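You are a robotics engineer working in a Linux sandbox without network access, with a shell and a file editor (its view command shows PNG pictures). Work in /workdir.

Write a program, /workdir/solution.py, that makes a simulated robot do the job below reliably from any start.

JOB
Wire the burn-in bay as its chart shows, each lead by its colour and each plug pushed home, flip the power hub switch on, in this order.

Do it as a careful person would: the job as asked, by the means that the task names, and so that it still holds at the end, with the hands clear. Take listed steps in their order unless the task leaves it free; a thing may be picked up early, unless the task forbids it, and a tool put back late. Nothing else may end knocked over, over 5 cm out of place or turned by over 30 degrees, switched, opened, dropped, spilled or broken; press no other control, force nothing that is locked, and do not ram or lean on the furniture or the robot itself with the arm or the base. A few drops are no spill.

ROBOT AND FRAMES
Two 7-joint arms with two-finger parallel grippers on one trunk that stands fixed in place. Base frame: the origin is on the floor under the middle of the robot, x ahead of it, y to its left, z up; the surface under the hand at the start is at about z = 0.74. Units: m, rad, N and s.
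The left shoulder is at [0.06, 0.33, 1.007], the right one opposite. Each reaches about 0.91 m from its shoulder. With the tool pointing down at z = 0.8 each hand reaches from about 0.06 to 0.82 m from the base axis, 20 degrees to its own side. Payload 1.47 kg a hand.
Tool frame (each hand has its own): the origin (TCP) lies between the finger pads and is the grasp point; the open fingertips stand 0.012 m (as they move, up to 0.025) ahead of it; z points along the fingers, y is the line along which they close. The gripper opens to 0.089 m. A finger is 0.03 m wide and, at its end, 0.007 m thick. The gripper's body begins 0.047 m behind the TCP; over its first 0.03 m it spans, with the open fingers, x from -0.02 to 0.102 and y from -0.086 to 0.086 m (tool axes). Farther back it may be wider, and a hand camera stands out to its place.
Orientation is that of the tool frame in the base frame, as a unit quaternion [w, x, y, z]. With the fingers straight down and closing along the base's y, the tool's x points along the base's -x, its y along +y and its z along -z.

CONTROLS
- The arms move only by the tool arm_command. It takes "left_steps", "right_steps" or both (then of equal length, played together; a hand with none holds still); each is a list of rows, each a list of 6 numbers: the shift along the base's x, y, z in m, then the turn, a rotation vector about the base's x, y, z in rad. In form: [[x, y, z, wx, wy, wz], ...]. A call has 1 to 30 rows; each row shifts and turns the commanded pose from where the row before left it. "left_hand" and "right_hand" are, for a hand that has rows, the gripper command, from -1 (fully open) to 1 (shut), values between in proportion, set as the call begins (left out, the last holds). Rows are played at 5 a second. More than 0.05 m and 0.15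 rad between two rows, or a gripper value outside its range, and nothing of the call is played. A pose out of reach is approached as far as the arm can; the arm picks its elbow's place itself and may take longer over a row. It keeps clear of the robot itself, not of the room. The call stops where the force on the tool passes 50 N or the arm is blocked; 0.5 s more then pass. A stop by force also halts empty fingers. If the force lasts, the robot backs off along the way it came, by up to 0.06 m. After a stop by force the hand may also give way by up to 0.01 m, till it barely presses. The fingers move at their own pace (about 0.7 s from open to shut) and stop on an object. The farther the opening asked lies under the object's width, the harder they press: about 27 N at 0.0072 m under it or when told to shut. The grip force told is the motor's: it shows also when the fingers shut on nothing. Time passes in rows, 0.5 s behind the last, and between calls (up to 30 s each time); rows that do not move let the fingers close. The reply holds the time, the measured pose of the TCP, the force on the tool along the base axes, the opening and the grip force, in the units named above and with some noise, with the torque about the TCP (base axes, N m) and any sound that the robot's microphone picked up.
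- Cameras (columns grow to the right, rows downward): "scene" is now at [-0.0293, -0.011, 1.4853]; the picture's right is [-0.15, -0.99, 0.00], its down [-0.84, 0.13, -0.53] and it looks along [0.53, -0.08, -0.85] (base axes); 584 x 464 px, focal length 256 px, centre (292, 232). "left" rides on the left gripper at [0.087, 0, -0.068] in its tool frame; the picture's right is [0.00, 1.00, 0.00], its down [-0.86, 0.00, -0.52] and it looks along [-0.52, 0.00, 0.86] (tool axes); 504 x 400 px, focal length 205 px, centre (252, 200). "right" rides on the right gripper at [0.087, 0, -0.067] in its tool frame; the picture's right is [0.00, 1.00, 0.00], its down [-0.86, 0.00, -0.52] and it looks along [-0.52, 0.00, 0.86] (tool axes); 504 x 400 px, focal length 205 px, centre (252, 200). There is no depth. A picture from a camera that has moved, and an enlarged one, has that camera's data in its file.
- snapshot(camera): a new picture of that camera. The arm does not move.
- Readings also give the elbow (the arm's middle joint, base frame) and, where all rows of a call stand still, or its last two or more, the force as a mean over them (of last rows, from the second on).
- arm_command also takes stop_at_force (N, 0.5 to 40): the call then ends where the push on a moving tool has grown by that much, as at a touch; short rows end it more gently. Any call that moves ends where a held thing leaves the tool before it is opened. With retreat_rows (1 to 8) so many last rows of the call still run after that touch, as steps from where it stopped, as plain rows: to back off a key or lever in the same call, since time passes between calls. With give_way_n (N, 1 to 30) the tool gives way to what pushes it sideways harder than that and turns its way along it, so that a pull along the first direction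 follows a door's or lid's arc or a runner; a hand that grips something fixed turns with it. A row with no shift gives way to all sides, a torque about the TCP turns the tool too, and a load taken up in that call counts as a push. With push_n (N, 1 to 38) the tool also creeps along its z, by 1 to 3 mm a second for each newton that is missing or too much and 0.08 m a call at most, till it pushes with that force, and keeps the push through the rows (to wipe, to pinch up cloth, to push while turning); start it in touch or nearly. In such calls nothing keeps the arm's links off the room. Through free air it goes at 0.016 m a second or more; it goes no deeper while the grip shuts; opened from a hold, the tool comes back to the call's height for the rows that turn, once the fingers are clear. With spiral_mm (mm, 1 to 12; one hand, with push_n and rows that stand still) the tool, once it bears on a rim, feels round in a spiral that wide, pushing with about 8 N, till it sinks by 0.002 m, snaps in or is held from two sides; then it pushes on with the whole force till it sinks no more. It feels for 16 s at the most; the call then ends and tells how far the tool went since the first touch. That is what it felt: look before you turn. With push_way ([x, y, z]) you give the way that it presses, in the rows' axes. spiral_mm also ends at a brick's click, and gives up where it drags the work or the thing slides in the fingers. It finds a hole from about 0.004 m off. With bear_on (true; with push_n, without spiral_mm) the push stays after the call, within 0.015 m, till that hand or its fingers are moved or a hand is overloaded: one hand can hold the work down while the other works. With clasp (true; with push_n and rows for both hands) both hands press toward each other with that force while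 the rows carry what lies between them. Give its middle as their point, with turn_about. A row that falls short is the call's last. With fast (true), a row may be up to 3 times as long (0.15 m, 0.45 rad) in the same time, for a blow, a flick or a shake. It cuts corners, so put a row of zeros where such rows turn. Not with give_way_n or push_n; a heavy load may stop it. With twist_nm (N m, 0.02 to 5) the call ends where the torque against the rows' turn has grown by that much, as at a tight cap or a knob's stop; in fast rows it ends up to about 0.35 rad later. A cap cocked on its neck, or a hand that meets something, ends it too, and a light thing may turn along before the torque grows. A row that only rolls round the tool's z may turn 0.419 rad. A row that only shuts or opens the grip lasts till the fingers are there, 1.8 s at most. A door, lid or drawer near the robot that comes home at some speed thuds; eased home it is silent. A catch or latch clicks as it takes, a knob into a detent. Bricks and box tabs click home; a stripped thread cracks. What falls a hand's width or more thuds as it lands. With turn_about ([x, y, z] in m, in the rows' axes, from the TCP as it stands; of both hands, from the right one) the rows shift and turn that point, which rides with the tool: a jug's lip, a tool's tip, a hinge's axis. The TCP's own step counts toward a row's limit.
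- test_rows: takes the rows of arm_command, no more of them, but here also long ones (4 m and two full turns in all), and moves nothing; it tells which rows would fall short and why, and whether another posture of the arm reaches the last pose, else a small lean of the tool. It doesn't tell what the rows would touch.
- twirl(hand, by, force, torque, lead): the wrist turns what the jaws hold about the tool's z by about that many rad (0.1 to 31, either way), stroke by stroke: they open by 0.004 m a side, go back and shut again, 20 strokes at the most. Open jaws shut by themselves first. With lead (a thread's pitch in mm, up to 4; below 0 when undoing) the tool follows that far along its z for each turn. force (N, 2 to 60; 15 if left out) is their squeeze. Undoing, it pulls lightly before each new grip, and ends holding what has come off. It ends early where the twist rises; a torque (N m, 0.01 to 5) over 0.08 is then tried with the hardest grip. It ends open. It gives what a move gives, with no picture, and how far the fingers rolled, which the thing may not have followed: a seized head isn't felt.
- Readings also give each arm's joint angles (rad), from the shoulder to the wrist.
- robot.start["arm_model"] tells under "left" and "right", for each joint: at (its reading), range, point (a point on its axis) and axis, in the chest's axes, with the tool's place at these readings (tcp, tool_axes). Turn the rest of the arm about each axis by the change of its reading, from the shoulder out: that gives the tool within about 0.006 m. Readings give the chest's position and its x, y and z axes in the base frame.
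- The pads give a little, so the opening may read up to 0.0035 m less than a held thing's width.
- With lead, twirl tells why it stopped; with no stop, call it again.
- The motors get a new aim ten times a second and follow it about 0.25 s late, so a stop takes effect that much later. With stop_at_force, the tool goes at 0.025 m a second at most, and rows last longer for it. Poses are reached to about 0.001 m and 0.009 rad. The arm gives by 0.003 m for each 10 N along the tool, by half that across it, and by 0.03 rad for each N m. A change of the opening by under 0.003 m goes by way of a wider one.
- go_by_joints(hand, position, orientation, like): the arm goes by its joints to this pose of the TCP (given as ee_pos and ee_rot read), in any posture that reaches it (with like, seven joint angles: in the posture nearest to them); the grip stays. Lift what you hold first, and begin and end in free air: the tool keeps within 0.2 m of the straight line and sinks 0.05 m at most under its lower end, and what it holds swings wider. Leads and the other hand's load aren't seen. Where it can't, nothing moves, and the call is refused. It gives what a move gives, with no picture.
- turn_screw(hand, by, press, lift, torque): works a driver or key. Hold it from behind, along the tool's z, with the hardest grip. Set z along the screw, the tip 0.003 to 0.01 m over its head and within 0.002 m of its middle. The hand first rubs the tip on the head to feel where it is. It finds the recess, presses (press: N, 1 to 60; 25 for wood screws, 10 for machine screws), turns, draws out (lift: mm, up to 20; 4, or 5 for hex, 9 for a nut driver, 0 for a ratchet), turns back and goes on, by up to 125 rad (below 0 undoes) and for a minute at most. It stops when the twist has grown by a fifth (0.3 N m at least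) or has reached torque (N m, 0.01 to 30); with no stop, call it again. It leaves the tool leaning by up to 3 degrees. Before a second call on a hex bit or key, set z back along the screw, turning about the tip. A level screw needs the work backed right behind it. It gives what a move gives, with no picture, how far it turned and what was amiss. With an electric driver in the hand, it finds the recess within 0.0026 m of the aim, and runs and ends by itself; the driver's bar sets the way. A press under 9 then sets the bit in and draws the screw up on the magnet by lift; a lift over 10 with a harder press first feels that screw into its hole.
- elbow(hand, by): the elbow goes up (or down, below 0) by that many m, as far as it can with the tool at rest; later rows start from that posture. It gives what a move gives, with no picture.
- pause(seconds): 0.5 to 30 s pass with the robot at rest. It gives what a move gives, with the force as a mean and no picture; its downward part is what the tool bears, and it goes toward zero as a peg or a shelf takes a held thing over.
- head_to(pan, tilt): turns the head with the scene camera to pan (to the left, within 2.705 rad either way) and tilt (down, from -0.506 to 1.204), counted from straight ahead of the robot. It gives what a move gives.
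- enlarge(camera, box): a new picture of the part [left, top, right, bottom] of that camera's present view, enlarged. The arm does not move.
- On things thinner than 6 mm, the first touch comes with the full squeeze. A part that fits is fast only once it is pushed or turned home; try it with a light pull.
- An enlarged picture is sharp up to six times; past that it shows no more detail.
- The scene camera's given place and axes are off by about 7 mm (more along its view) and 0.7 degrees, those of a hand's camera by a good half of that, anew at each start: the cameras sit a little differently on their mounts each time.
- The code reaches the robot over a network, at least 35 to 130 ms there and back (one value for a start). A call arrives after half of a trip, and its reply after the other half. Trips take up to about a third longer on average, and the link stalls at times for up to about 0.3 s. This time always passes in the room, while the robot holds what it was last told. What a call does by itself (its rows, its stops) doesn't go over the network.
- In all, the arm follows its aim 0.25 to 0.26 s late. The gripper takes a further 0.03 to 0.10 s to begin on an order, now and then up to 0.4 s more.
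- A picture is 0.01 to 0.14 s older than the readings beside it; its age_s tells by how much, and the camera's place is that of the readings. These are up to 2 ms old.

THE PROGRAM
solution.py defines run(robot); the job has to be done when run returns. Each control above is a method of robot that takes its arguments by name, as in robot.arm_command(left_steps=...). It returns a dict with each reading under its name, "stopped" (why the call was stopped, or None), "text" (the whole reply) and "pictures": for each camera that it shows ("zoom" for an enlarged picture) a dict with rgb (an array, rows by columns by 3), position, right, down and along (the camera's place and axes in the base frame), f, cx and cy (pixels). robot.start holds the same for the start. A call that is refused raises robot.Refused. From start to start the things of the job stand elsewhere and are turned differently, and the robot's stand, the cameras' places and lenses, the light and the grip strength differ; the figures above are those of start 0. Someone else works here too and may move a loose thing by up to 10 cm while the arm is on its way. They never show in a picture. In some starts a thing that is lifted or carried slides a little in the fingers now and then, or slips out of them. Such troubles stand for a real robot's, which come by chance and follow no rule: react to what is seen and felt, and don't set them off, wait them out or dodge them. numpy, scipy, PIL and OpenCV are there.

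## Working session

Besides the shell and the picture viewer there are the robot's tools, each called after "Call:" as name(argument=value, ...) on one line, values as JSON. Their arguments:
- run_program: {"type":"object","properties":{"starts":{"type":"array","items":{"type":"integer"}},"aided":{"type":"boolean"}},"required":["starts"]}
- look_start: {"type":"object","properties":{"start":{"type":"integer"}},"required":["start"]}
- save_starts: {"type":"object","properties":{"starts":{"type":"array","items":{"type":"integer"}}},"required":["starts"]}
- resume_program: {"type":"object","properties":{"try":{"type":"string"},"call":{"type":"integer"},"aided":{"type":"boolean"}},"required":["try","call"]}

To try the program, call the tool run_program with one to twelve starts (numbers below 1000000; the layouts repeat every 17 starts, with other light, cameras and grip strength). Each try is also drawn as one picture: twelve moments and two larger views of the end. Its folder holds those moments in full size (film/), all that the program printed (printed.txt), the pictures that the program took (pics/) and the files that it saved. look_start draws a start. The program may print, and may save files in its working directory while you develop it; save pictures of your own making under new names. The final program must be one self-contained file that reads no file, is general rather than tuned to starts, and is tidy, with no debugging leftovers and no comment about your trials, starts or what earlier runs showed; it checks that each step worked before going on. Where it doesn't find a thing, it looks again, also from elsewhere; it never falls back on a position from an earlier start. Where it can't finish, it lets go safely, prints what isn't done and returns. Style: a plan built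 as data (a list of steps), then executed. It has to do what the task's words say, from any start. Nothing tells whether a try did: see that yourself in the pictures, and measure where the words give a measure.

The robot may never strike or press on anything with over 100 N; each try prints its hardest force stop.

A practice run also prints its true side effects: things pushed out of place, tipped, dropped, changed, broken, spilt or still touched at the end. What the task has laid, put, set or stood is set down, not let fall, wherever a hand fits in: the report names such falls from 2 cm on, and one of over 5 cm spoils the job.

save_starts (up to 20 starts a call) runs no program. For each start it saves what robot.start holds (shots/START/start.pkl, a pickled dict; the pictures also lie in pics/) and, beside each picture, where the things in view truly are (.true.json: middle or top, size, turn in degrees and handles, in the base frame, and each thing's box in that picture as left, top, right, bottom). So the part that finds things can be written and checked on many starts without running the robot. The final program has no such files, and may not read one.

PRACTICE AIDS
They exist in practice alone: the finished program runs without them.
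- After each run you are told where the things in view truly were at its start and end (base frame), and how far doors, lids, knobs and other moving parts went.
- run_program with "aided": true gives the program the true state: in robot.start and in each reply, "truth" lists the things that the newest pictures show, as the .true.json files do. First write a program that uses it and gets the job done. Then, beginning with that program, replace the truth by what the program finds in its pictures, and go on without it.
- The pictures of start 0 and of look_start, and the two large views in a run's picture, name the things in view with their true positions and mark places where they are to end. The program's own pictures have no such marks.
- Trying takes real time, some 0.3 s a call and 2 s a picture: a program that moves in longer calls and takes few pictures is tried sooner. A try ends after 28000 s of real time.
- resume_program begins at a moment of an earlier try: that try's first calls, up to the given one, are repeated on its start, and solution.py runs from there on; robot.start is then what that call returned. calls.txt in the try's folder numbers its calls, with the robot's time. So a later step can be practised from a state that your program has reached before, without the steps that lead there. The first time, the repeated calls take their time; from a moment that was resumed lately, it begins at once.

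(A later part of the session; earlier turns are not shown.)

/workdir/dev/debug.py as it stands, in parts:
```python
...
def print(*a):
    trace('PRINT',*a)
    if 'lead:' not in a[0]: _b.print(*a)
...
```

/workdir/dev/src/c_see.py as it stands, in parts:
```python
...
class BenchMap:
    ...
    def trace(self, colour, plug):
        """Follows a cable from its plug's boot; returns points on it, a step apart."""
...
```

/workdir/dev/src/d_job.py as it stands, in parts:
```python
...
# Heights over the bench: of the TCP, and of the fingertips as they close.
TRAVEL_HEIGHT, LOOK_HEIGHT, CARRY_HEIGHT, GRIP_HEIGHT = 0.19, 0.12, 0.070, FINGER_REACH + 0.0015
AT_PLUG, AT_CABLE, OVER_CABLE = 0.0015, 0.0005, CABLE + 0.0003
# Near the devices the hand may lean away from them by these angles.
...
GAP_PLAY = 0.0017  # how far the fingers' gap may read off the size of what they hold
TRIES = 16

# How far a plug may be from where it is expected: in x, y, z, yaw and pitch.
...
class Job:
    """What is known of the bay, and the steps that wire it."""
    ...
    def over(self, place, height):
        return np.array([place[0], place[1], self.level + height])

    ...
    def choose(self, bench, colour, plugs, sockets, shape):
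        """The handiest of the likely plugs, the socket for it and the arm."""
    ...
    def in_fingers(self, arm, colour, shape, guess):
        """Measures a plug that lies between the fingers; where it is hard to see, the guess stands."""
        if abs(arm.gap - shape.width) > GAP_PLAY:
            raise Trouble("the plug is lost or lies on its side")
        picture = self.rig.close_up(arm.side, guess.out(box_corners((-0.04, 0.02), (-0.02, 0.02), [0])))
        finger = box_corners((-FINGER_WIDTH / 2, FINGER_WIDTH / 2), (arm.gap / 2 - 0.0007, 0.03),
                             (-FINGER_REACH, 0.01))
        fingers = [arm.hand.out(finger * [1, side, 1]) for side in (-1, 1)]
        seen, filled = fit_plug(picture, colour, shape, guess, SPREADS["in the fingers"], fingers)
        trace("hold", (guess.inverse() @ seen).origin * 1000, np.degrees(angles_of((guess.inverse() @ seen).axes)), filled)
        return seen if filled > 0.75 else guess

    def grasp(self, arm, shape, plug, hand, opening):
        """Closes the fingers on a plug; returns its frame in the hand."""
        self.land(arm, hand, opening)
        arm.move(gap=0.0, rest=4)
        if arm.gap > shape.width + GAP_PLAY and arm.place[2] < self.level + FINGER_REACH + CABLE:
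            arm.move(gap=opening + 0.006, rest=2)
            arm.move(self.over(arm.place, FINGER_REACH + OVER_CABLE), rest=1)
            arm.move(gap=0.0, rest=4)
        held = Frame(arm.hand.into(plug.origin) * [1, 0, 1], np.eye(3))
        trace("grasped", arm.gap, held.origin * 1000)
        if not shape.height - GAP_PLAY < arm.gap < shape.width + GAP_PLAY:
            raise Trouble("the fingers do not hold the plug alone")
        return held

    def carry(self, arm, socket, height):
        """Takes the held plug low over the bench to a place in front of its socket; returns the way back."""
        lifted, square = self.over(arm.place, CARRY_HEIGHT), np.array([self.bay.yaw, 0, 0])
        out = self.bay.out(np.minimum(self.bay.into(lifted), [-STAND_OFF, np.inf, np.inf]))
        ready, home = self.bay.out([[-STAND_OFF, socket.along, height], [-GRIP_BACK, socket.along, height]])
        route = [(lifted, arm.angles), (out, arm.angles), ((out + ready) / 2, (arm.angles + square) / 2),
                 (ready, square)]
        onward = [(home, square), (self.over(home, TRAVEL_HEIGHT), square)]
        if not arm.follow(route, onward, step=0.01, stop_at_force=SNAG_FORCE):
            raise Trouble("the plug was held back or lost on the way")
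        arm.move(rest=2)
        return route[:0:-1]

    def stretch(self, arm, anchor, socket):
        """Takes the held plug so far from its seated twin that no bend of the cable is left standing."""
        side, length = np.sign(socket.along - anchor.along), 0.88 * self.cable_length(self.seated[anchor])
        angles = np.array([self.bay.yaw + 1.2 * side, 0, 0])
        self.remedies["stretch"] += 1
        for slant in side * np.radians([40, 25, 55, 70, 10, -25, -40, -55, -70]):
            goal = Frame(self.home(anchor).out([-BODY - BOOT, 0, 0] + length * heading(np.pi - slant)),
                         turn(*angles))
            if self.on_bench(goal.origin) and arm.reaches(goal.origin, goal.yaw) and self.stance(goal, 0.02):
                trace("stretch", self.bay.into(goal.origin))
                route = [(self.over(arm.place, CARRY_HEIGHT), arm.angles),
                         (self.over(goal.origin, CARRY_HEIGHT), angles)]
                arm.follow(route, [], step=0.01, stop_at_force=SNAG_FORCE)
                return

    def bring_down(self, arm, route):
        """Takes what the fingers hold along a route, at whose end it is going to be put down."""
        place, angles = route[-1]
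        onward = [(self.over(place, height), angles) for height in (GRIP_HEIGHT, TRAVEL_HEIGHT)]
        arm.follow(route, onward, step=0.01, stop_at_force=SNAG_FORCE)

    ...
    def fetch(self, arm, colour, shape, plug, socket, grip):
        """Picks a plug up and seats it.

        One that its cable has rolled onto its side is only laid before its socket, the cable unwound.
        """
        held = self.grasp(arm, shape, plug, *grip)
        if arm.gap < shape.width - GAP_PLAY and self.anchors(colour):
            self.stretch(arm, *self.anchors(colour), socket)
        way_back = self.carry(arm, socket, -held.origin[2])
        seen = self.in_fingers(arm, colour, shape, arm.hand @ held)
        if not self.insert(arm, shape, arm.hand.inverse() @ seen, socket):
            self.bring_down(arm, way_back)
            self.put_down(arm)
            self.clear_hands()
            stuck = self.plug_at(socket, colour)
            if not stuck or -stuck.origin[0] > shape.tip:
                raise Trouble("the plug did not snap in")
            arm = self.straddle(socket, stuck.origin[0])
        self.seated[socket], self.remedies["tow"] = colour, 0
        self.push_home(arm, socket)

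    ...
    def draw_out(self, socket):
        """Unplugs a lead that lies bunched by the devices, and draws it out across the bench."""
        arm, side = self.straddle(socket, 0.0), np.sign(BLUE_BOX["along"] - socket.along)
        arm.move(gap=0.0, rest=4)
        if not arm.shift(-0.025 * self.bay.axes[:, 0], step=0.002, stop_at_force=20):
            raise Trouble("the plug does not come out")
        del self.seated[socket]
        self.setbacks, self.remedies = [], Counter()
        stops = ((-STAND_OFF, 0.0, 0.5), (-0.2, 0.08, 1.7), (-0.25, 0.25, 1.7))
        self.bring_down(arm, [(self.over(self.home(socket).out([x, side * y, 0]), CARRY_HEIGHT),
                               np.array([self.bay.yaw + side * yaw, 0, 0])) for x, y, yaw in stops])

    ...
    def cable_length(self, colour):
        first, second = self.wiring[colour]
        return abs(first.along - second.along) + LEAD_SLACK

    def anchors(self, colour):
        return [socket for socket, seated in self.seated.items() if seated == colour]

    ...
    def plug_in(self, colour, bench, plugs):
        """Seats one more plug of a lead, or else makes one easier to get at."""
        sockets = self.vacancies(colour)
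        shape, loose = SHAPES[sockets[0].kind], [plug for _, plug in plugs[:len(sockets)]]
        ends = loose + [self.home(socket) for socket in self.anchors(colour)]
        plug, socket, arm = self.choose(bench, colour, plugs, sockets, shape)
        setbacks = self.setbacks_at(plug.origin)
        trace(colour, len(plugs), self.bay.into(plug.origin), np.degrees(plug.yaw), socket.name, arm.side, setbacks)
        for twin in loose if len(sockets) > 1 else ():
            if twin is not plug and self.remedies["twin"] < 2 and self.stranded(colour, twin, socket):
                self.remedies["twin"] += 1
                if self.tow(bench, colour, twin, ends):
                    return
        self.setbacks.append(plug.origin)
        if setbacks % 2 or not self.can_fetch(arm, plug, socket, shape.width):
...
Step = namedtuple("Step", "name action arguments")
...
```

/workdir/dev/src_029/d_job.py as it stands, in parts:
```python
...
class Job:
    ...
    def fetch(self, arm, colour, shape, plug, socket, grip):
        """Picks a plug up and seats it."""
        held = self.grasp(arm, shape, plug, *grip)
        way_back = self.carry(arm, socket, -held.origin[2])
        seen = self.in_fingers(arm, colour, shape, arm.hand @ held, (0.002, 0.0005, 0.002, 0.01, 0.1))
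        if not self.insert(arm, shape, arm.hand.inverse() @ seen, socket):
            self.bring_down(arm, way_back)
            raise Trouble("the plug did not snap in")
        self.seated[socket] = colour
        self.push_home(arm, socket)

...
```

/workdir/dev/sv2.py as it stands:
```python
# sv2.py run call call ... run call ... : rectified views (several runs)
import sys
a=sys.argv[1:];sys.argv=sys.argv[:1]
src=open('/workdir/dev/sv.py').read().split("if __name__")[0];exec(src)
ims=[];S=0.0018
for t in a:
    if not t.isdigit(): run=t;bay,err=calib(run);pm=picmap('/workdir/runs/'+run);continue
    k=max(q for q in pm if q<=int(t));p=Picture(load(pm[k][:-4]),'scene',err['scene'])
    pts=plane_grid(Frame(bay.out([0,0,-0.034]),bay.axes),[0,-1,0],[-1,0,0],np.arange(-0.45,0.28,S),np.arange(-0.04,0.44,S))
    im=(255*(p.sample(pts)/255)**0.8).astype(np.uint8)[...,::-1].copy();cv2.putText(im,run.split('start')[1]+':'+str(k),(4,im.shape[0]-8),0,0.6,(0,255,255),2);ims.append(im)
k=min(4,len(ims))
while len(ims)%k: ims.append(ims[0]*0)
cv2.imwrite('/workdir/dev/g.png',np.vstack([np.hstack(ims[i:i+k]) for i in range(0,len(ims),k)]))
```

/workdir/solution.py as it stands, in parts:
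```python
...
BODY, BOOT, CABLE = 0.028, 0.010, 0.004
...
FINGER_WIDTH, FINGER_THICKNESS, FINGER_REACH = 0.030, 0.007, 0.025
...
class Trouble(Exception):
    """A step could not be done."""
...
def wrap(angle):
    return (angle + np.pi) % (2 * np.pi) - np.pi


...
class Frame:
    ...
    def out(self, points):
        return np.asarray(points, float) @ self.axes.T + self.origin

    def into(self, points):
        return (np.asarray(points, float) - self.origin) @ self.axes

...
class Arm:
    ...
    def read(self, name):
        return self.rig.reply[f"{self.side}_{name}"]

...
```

```bash
cd /workdir; cut -c1-170 runs/035_start165/trace.txt; python dev/sv2.py 035_start165 20 72 110 035_start12 60 035_start131 60 035_start63 63 035_start29 60 035_start80 60
```

```text
[0 0s] VARIANT high13 /workdir/runs/035_start165
[42 58s] stop 3 stopped in row 18 (left hand): the force on the tool changed by as much as was asked; the 
[42 58s] level True 0.7401 0.7397 [-0.8, 0.3, 1.0]
[43 59s] bay [ 594.781 -181.018  778.083   -0.417]
[43 59s] calib left [ 5.495  2.431 -0.927  1.046 -4.141  0.726]
[43 59s] calib right [-0.  0.  0. -0.  0.  0.]
[43 59s] calib scene [ -3.223  -4.96  -13.775   9.778  -2.683   0.456]
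[46 63s] purple 3 [-0.098  0.177 -0.033] -120.0239 drive dock USB left 0
[49 68s]   true purple plug [ 0.496 -0.006  0.744] -120 90 in hand [  20.454    0.354 -115.965]
[49 69s] seen [ 0.496 -0.006  0.744] -119.7417 [0.027 0.026 0.   ] 0.0
[53 74s] grasped 0.0161 [ 18.592  -0.    -22.31 ]
[59 103s]   true purple plug [0.503 0.212 0.778] 0 90 in hand [ 18.455   0.39  -22.436]
[59 103s] hold [-0.365 -0.207  0.392] [-0.158 -2.077  0.   ] 0.9997
[61 109s] touch [-8.623  0.378  0.724] [0.2106, 0.2718, 1.256]
[62 114s] pushed [1.877 0.478 2.324] True
[65 117s] home [-20.945   0.509  21.717] 0.0159
[66 120s] stop 16 stopped in row 8 (left hand): the force on the tool changed by as much as was asked; the c
[66 120s] home [-20.745   0.509  21.817] 0.0159
[72 127s] purple 1 [-0.159  0.253 -0.033] -75.0239 black computer USB left 0
[75 132s]   true purple plug [0.431 0.071 0.751] -78 80 in hand [  18.839   -4.717 -109.976]
[75 133s] seen [0.433 0.074 0.745] -68.9697 [0.027 0.026 0.   ] 0.0
[79 140s] grasped 0.0175 [ 18.305  -0.    -22.562]
[85 154s]   true purple plug [0.508 0.15  0.78 ] 0 92 in hand [ 23.584  -0.122 -20.807]
[85 155s] hold [ 1.921 -0.114 -1.766] [ 0.029  0.736 -0.   ] 0.9882
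[87 165s] touch [-12.594   0.3    -0.427] [0.2149, 0.251, 1.2494]
[88 186s] pushed [-11.294   0.4    -1.227] False
[91 190s] touch [-11.782   1.6     0.25 ] [0.2115, 0.2522, 1.2542]
[92 210s] pushed [-11.282   4.7     1.55 ] False
[104 231s] check black computer USB [-5.745  0.809 -0.06 ] 5.2506 0.0
[104 231s] PRINT purple lead: the plug did not snap in
[104 231s] PRINT purple lead: black computer USB is still empty
[105 232s] PRINT The bay is wired and the power hub is on.
```

View /workdir/dev/g.png

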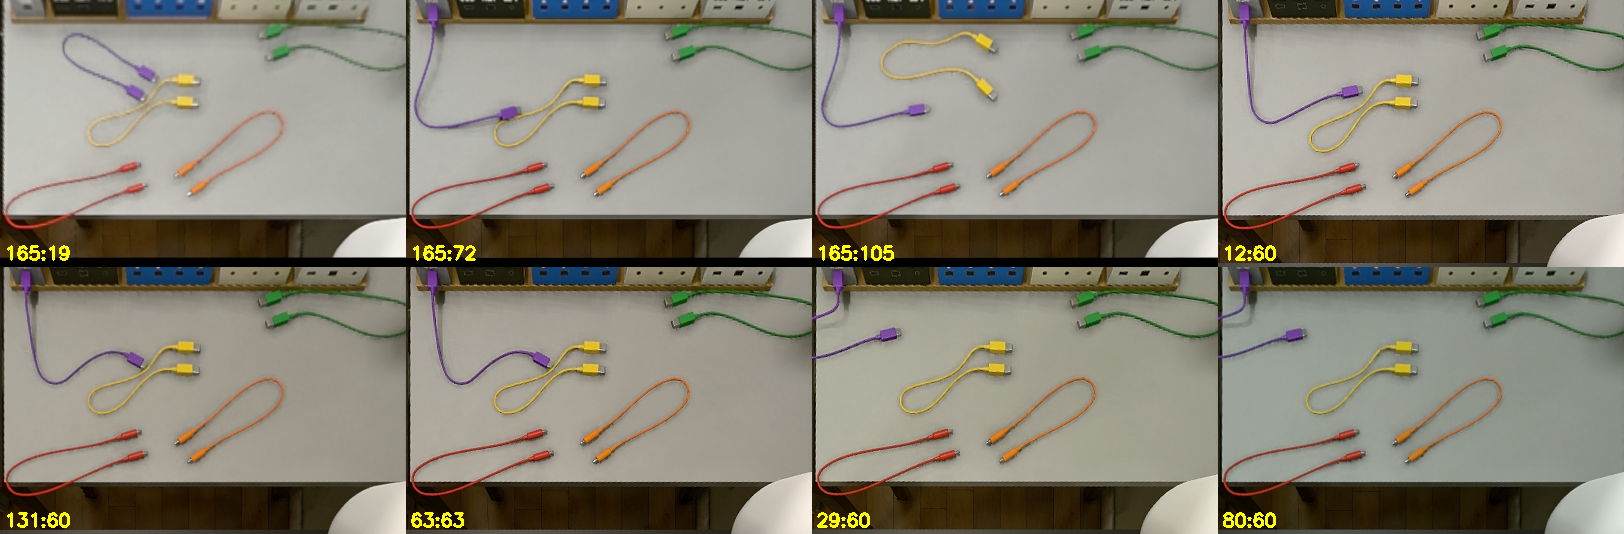

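```bash
cd /workdir; cat > dev/stat1.py <<'E'
import re,glob,numpy as np,collections,sys
AL={'drive dock USB':.392,'black computer USB':.331,'black computer NET':.294,'black computer 12 V':.257,'network switch 1':.202,'network switch 3':.13,'power hub A':.038,'power hub C':-.038,'white computer NET':-.134,'white computer 12 V':-.171}
R=collections.defaultdict(list)
for run in sys.argv[1:]:
  for d in sorted(glob.glob(f'runs/{run}_start*')):
    st=int(d.split('start')[1]);cur=None;L={}
    for l in open(d+'/trace.txt'):
        m=re.match(r'\[\d+ \d+s\] (purple|yellow|green|red|orange) \d+ \[(.*?)\] (\S+) (.*) (left|right) \d+',l)
        if m:
            cur=m.group(1);p=[float(v) for v in m.group(2).split()];e=L.setdefault(cur,dict(n1=0,n2=0,first=None))
            if e['first'] is None: e['n1']+=1;e['last']=(p[0],p[1],float(m.group(3)),AL[m.group(4)])
            else: e['n2']+=1
        elif cur and ('pushed' in l or 'again' in l) and 'True' in l and L[cur]['first'] is None: L[cur]['first']=L[cur]['last']
    for c,e in L.items():
        if e['first']:
            x,y,yaw,s=e['first'];a=np.radians(yaw);fp=(-x)*np.cos(a)+(s-y)*np.sin(a)
            fr=(-0.11-x)*np.cos(a)+(s-y)*np.sin(a)
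            R[(st%17,c)].append((round(x,2),round(y,2),round(yaw),s,round(fp,2),round(fr,2),e['n1'],e['n2']))
for k in sorted(R):
    v=R[k]
    if min(t[4] for t in v)<0.0 or max(abs(t[2]) for t in v)>95:
        print(k,v[-1][:6],'tries',' '.join(f'{t[6]}+{t[7]}' for t in v), '' if np.ptp([t[2] for t in v])<20 else [t[2] for t in v])
E
python dev/stat1.py 017 021 023 027 029 033
```

```text
(0, 'green') (-0.07, -0.04, 100, -0.134, np.float64(-0.1), np.float64(-0.08)) tries 1+1 1+1 
(0, 'orange') (-0.28, 0.07, 95, -0.171, np.float64(-0.27), np.float64(-0.26)) tries 1+1 1+1 
(0, 'purple') (-0.06, 0.06, -65, 0.392, np.float64(-0.27), np.float64(-0.32)) tries 1+1 1+1 
(0, 'red') (-0.26, 0.14, -75, 0.257, np.float64(-0.05), np.float64(-0.07)) tries 1+1 1+1 
(0, 'yellow') (-0.19, 0.24, -125, 0.294, np.float64(-0.16), np.float64(-0.09)) tries 1+1 1+1 
(1, 'green') (-0.11, -0.0, 80, -0.134, np.float64(-0.11), np.float64(-0.13)) tries 1+1 1+1 1+1 1+1 
(1, 'orange') (-0.18, 0.1, 105, -0.171, np.float64(-0.31), np.float64(-0.28)) tries 3+1 1+1 3+40 1+1 [80, 105, 130, 105]
(1, 'purple') (-0.09, 0.22, -75, 0.392, np.float64(-0.14), np.float64(-0.17)) tries 1+1 1+1 1+1 1+1 
(1, 'red') (-0.25, 0.14, -95, 0.257, np.float64(-0.14), np.float64(-0.13)) tries 1+1 1+1 1+1 1+1 
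(1, 'yellow') (-0.2, 0.05, -85, 0.294, np.float64(-0.23), np.float64(-0.24)) tries 1+1 1+1 1+1 1+1 
(2, 'green') (-0.07, 0.0, 70, -0.134, np.float64(-0.1), np.float64(-0.14)) tries 3+3 1+1 1+1 1+1 
(2, 'orange') (-0.29, 0.04, 105, -0.171, np.float64(-0.28), np.float64(-0.25)) tries 1+1 1+1 3+2 1+1 [105, 105, 70, 105]
(2, 'purple') (-0.06, 0.15, -90, 0.392, np.float64(-0.25), np.float64(-0.25)) tries 1+1 1+1 1+1 1+1 
(2, 'red') (-0.29, 0.19, -90, 0.257, np.float64(-0.06), np.float64(-0.06)) tries 1+2 1+4 1+4 1+3 
(2, 'yellow') (-0.15, 0.17, -65, 0.294, np.float64(-0.05), np.float64(-0.09)) tries 1+1 1+1 1+1 1+1 
(3, 'green') (-0.06, -0.07, 85, -0.134, np.float64(-0.06), np.float64(-0.06)) tries 1+1 1+1 1+1 1+1 
(3, 'purple') (-0.04, 0.1, -80, 0.392, np.float64(-0.28), np.float64(-0.3)) tries 1+1 1+1 1+1 1+1 
(3, 'red') (-0.31, 0.15, -120, 0.257, np.float64(-0.25), np.float64(-0.2)) tries 1+1 1+1 1+1 1+1 
(3, 'yellow') (-0.12, 0.18, -55, 0.294, np.float64(-0.03), np.float64(-0.09)) tries 1+1 1+1 1+1 1+1 
(4, 'green') (-0.09, 0.1, 100, -0.134, np.float64(-0.24), np.float64(-0.23)) tries 1+2 1+2 1+1 1+1 1+1 1+1 
(4, 'orange') (-0.09, -0.14, 60, -0.171, np.float64(0.02), np.float64(-0.04)) tries 4+1 3+1 5+2 5+2 5+3 5+2 [60, 45, 80, 80, 80, 60]
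(4, 'purple') (-0.09, 0.2, -45, 0.392, np.float64(-0.07), np.float64(-0.15)) tries 3+1 2+1 2+1 2+1 2+1 2+1 [-70, -65, -60, -55, -40, -45]
(4, 'red') (-0.26, 0.11, -80, 0.257, np.float64(-0.1), np.float64(-0.12)) tries 1+1 2+1 1+1 1+1 1+1 1+1 
(4, 'yellow') (-0.2, 0.16, -100, 0.294, np.float64(-0.17), np.float64(-0.15)) tries 1+1 1+2 1+1 1+1 1+1 1+1 [-75, -75, -70, -70, -100, -100]
(5, 'green') (-0.05, 0.01, 70, -0.134, np.float64(-0.12), np.float64(-0.15)) tries 1+1 1+1 1+1 
(5, 'orange') (-0.26, 0.03, 115, -0.171, np.float64(-0.29), np.float64(-0.25)) tries 1+1 1+1 1+1 
(5, 'purple') (-0.05, 0.06, -100, 0.392, np.float64(-0.33), np.float64(-0.31)) tries 1+1 1+1 1+1 
(5, 'red') (-0.25, 0.1, -90, 0.257, np.float64(-0.15), np.float64(-0.15)) tries 1+1 1+1 1+1 
(5, 'yellow') (-0.18, 0.17, -85, 0.294, np.float64(-0.11), np.float64(-0.12)) tries 2+1 4+2 4+2 
(6, 'green') (-0.06, 0.0, 90, -0.134, np.float64(-0.14), np.float64(-0.14)) tries 1+1 1+1 1+1 
(6, 'orange') (-0.24, 0.11, 90, -0.171, np.float64(-0.28), np.float64(-0.28)) tries 1+1 1+1 1+1 
(6, 'purple') (-0.06, 0.15, -90, 0.392, np.float64(-0.25), np.float64(-0.24)) tries 1+1 1+1 1+1 
(6, 'red') (-0.26, 0.24, -105, 0.257, np.float64(-0.09), np.float64(-0.06)) tries 2+1 1+2 1+2 
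(6, 'yellow') (-0.16, 0.18, -80, 0.294, np.float64(-0.08), np.float64(-0.1)) tries 1+1 1+1 1+1 
(7, 'green') (-0.08, 0.03, 50, -0.134, np.float64(-0.08), np.float64(-0.15)) tries 4+2 6+1 8+1 5+1 6+1 3+1 6+2 [55, 55, 25, 10, 55, 35, 50]
(7, 'orange') (-0.17, -0.1, 45, -0.171, np.float64(0.07), np.float64(-0.0)) tries 1+1 1+3 1+1 2+3 2+3 1+1 2+1 [50, 50, 65, 40, 55, 60, 45]
(7, 'purple') (-0.06, 0.08, -100, 0.392, np.float64(-0.31), np.float64(-0.3)) tries 1+1 1+1 1+1 1+1 3+1 1+1 1+1 
(7, 'red') (-0.26, 0.13, -105, 0.257, np.float64(-0.19), np.float64(-0.16)) tries 1+1 1+1 1+1 1+1 1+1 2+1 1+1 [-105, -105, -105, -105, -100, -75, -105]
(7, 'yellow') (-0.17, 0.23, -105, 0.294, np.float64(-0.1), np.float64(-0.07)) tries 2+1 2+1 1+1 4+2 4+1 1+1 1+1 
(8, 'green') (-0.07, -0.04, 45, -0.134, np.float64(-0.01), np.float64(-0.09)) tries 2+1 2+15 3+1 3+1 2+1 2+1 [45, 45, 0, 30, 45, 45]
(8, 'orange') (-0.29, 0.07, 110, -0.171, np.float64(-0.32), np.float64(-0.29)) tries 1+1 1+1 5+2 1+1 1+1 1+1 [110, 90, 80, 110, 110, 110]
(8, 'purple') (-0.09, 0.2, -115, 0.392, np.float64(-0.22), np.float64(-0.17)) tries 1+1 1+1 1+1 1+1 1+1 1+1 
(8, 'red') (-0.24, 0.14, -90, 0.257, np.float64(-0.12), np.float64(-0.12)) tries 2+1 3+1 3+1 1+3 4+2 4+2 
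(8, 'yellow') (-0.05, 0.11, -90, 0.294, np.float64(-0.18), np.float64(-0.18)) tries 1+1 1+1 1+1 1+1 1+1 1+1 
(9, 'green') (-0.06, 0.18, 60, -0.134, np.float64(-0.24), np.float64(-0.3)) tries 4+1 2+1 2+1 2+1 [20, 50, 65, 60]
(9, 'orange') (-0.25, 0.02, 75, -0.171, np.float64(-0.12), np.float64(-0.15)) tries 1+1 2+1 1+1 1+1 [110, 100, 75, 75]
(9, 'purple') (-0.06, 0.25, -70, 0.392, np.float64(-0.11), np.float64(-0.15)) tries 1+1 1+1 1+1 1+1 
(9, 'red') (-0.32, 0.21, -95, 0.257, np.float64(-0.08), np.float64(-0.07)) tries 1+2 1+2 1+3 1+2 
(9, 'yellow') (-0.22, 0.1, -80, 0.294, np.float64(-0.15), np.float64(-0.17)) tries 1+1 1+1 1+1 1+1 
(10, 'green') (-0.09, 0.07, 70, -0.134, np.float64(-0.16), np.float64(-0.2)) tries 1+1 1+1 1+1 1+1 1+1 
(10, 'purple') (-0.07, 0.16, -90, 0.392, np.float64(-0.23), np.float64(-0.23)) tries 1+1 1+1 1+1 1+1 1+1 
(10, 'red') (-0.31, 0.21, -165, 0.257, np.float64(-0.31), np.float64(-0.2)) tries 6+42 1+1 2+1 2+1 1+1 [155, -165, -135, -130, -165]
(11, 'green') (-0.08, -0.03, 95, -0.134, np.float64(-0.11), np.float64(-0.1)) tries 1+1 1+1 
(11, 'orange') (-0.22, 0.06, 75, -0.171, np.float64(-0.17), np.float64(-0.19)) tries 1+1 1+1 
(11, 'purple') (-0.09, 0.14, -70, 0.392, np.float64(-0.2), np.float64(-0.24)) tries 1+1 1+1 
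(11, 'red') (-0.25, 0.18, -75, 0.257, np.float64(-0.01), np.float64(-0.04)) tries 1+1 1+1 
(12, 'green') (-0.17, -0.12, 25, -0.134, np.float64(0.14), np.float64(0.04)) tries 3+2 4+1 5+20 8+1 2+1 5+1 3+1 15+1 [10, 45, 30, 45, 55, 30, 55, 25]
(12, 'orange') (-0.27, 0.13, 120, -0.171, np.float64(-0.4), np.float64(-0.34)) tries 1+1 1+1 4+1 1+1 1+1 1+1 1+1 1+1 [125, 125, 95, 135, 125, 125, 130, 120]
(12, 'purple') (-0.1, 0.18, -120, 0.392, np.float64(-0.24), np.float64(-0.18)) tries 1+1 1+1 1+1 1+12 1+1 1+1 1+1 1+54 
(12, 'yellow') (-0.1, 0.1, -90, 0.294, np.float64(-0.19), np.float64(-0.19)) tries 1+1 1+1 1+1 1+1 1+1 1+1 1+1 1+1 
(13, 'green') (-0.07, 0.03, 70, -0.134, np.float64(-0.13), np.float64(-0.17)) tries 1+1 1+1 
(13, 'orange') (-0.26, 0.13, 75, -0.171, np.float64(-0.23), np.float64(-0.25)) tries 1+1 1+1 
(13, 'purple') (-0.07, 0.22, -60, 0.392, np.float64(-0.11), np.float64(-0.17)) tries 1+3 1+1 
(13, 'yellow') (-0.06, 0.11, -110, 0.294, np.float64(-0.19), np.float64(-0.16)) tries 1+1 1+1 
(14, 'green') (-0.14, -0.0, 70, -0.134, np.float64(-0.08), np.float64(-0.11)) tries 1+1 1+1 1+1 
(14, 'orange') (-0.16, -0.13, 85, -0.171, np.float64(-0.03), np.float64(-0.04)) tries 1+3 4+1 4+1 
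(14, 'purple') (-0.05, 0.17, -85, 0.392, np.float64(-0.22), np.float64(-0.23)) tries 1+1 1+1 1+1 
(14, 'yellow') (-0.09, 0.14, -80, 0.294, np.float64(-0.14), np.float64(-0.16)) tries 1+1 1+1 1+1 
(15, 'green') (-0.09, 0.04, 20, -0.134, np.float64(0.02), np.float64(-0.08)) tries 3+1 3+1 2+1 6+1 2+1 2+1 3+1 [30, 15, 65, 45, 40, 45, 20]
(15, 'orange') (-0.25, 0.12, 95, -0.171, np.float64(-0.31), np.float64(-0.3)) tries 1+1 1+1 1+1 1+1 1+1 1+1 1+1 
(15, 'purple') (-0.1, 0.33, -45, 0.392, np.float64(0.02), np.float64(-0.05)) tries 2+1 2+3 3+1 2+1 2+1 2+1 3+1 
(15, 'red') (-0.25, 0.22, -90, 0.257, np.float64(-0.04), np.float64(-0.04)) tries 1+1 1+1 1+1 1+1 1+1 1+1 1+1 [-90, -85, -95, -90, -75, -80, -90]
(15, 'yellow') (-0.17, 0.16, -115, 0.294, np.float64(-0.19), np.float64(-0.14)) tries 1+1 1+1 1+1 1+1 1+1 1+1 1+1 
(16, 'green') (-0.09, 0.11, 55, -0.134, np.float64(-0.15), np.float64(-0.21)) tries 1+1 1+1 
(16, 'orange') (-0.25, 0.06, 80, -0.171, np.float64(-0.18), np.float64(-0.2)) tries 1+1 1+1 
(16, 'yellow') (-0.18, 0.12, -85, 0.294, np.float64(-0.15), np.float64(-0.16)) tries 1+1 1+1 
```

```bash
cd /workdir; python - <<'E'
p='dev/src/d_job.py';s=open(p).read()
def rep(a,b):
    global s
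    assert s.count(a)==1,(s.count(a),a);s=s.replace(a,b)
i=s.index('    def stretch(');j=s.index('    def bring_down(')
s=s[:i]+s[j:]
rep('''        """Picks a plug up and seats it.

        One that its cable has rolled onto its side is only laid before its socket, the cable unwound.
        """
        held = self.grasp(arm, shape, plug, *grip)
        if arm.gap < shape.width - GAP_PLAY and self.anchors(colour):
            self.stretch(arm, *self.anchors(colour), socket)
        way_back = self.carry(arm, socket, -held.origin[2])
''','''        """Picks a plug up and seats it."""
        held = self.grasp(arm, shape, plug, *grip)
        way_back = self.carry(arm, socket, -held.origin[2], self.hemmed_in(colour, plug))
''')
rep('''        if not shape.height - GAP_PLAY < arm.gap < shape.width + GAP_PLAY:
            raise Trouble("the fingers do not hold the plug alone")
''','''        if abs(arm.gap - shape.width) > GAP_PLAY:
            raise Trouble("the fingers do not hold the plug alone, or it lies on its side")
''')
rep('raise Trouble("the plug is lost or lies on its side")','raise Trouble("the plug is lost")')
rep('''    def carry(self, arm, socket, height):
        """Takes the held plug low over the bench to a place in front of its socket; returns the way back."""
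        lifted, square = self.over(arm.place, CARRY_HEIGHT), np.array([self.bay.yaw, 0, 0])
''','''    def hemmed_in(self, colour, plug):
        """Whether a loose lead points away from the devices and has its bend too near them to swing round."""
        bend = self.bay.into(plug.out([-BODY - self.cable_length(colour) / 2, 0, 0]))
        return not self.anchors(colour) and abs(wrap(plug.yaw - self.bay.yaw)) > 1.87 and bend[0] > -0.06

    def carry(self, arm, socket, height, swing):
        """Takes the held plug to a place in front of its socket; returns the way back.

        It goes low over the bench, unless its lead has to come off the bench to swing round.
        """
        lifted = self.over(arm.place, SWING_HEIGHT if swing else CARRY_HEIGHT)
        square = np.array([self.bay.yaw, 0, 0])
''')
rep('''        route = [(lifted, arm.angles), (out, arm.angles), ((out + ready) / 2, (arm.angles + square) / 2),
                 (ready, square)]
''','''        halfway = (out + ready) / 2, (arm.angles + square) / 2
        route = [(lifted, arm.angles), (out, arm.angles),
                 (self.over(ready, SWING_HEIGHT), square) if swing else halfway, (ready, square)]
''')
rep('''TRAVEL_HEIGHT, LOOK_HEIGHT, CARRY_HEIGHT, GRIP_HEIGHT = 0.19, 0.12, 0.070, FINGER_REACH + 0.0015
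''','''TRAVEL_HEIGHT, SWING_HEIGHT, LOOK_HEIGHT, CARRY_HEIGHT = 0.19, 0.18, 0.12, 0.070
GRIP_HEIGHT = FINGER_REACH + 0.0015
''')
rep('TRIES = 16\n','TRIES, TRIES_BEFORE_UNPLUGGING = 24, 6  # for a lead; for its second plug\n')
rep('''        plug, socket, arm = self.choose(bench, colour, plugs, sockets, shape)
        setbacks =''','''        self.remedies["second plug"] += len(self.anchors(colour))
        if self.anchors(colour) and self.remedies["second plug"] > TRIES_BEFORE_UNPLUGGING:
            self.draw_out(*self.anchors(colour))
            return
        plug, socket, arm = self.choose(bench, colour, plugs, sockets, shape)
        setbacks =''')
rep('''        """Unplugs a lead that lies bunched by the devices, and draws it out across the bench."""
        arm, side =''','''        """Unplugs a lead that is twisted or bunched by the devices, and draws it out across the bench."""
        trace("draw out", socket.name)
        self.setbacks, self.remedies = [], Counter()
        arm, side =''')
rep('''        del self.seated[socket]
        self.setbacks, self.remedies = [], Counter()
''','''        del self.seated[socket]
''')
open(p,'w').write(s)
E
cat > dev/p12.py <<'E'

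import os
_st=int(os.getcwd().split('start')[-1])
if _st<200: Job.hemmed_in=lambda *a:False
trace('VARIANT','low' if _st<200 else 'high')
PLAN=[s for s in PLAN[:6]]+[Step("s",Job.survey,())]
E
cat dev/src/*.py dev/debug.py dev/p12.py > solution.py; python -m py_compile solution.py
```

```text
(no output)
```

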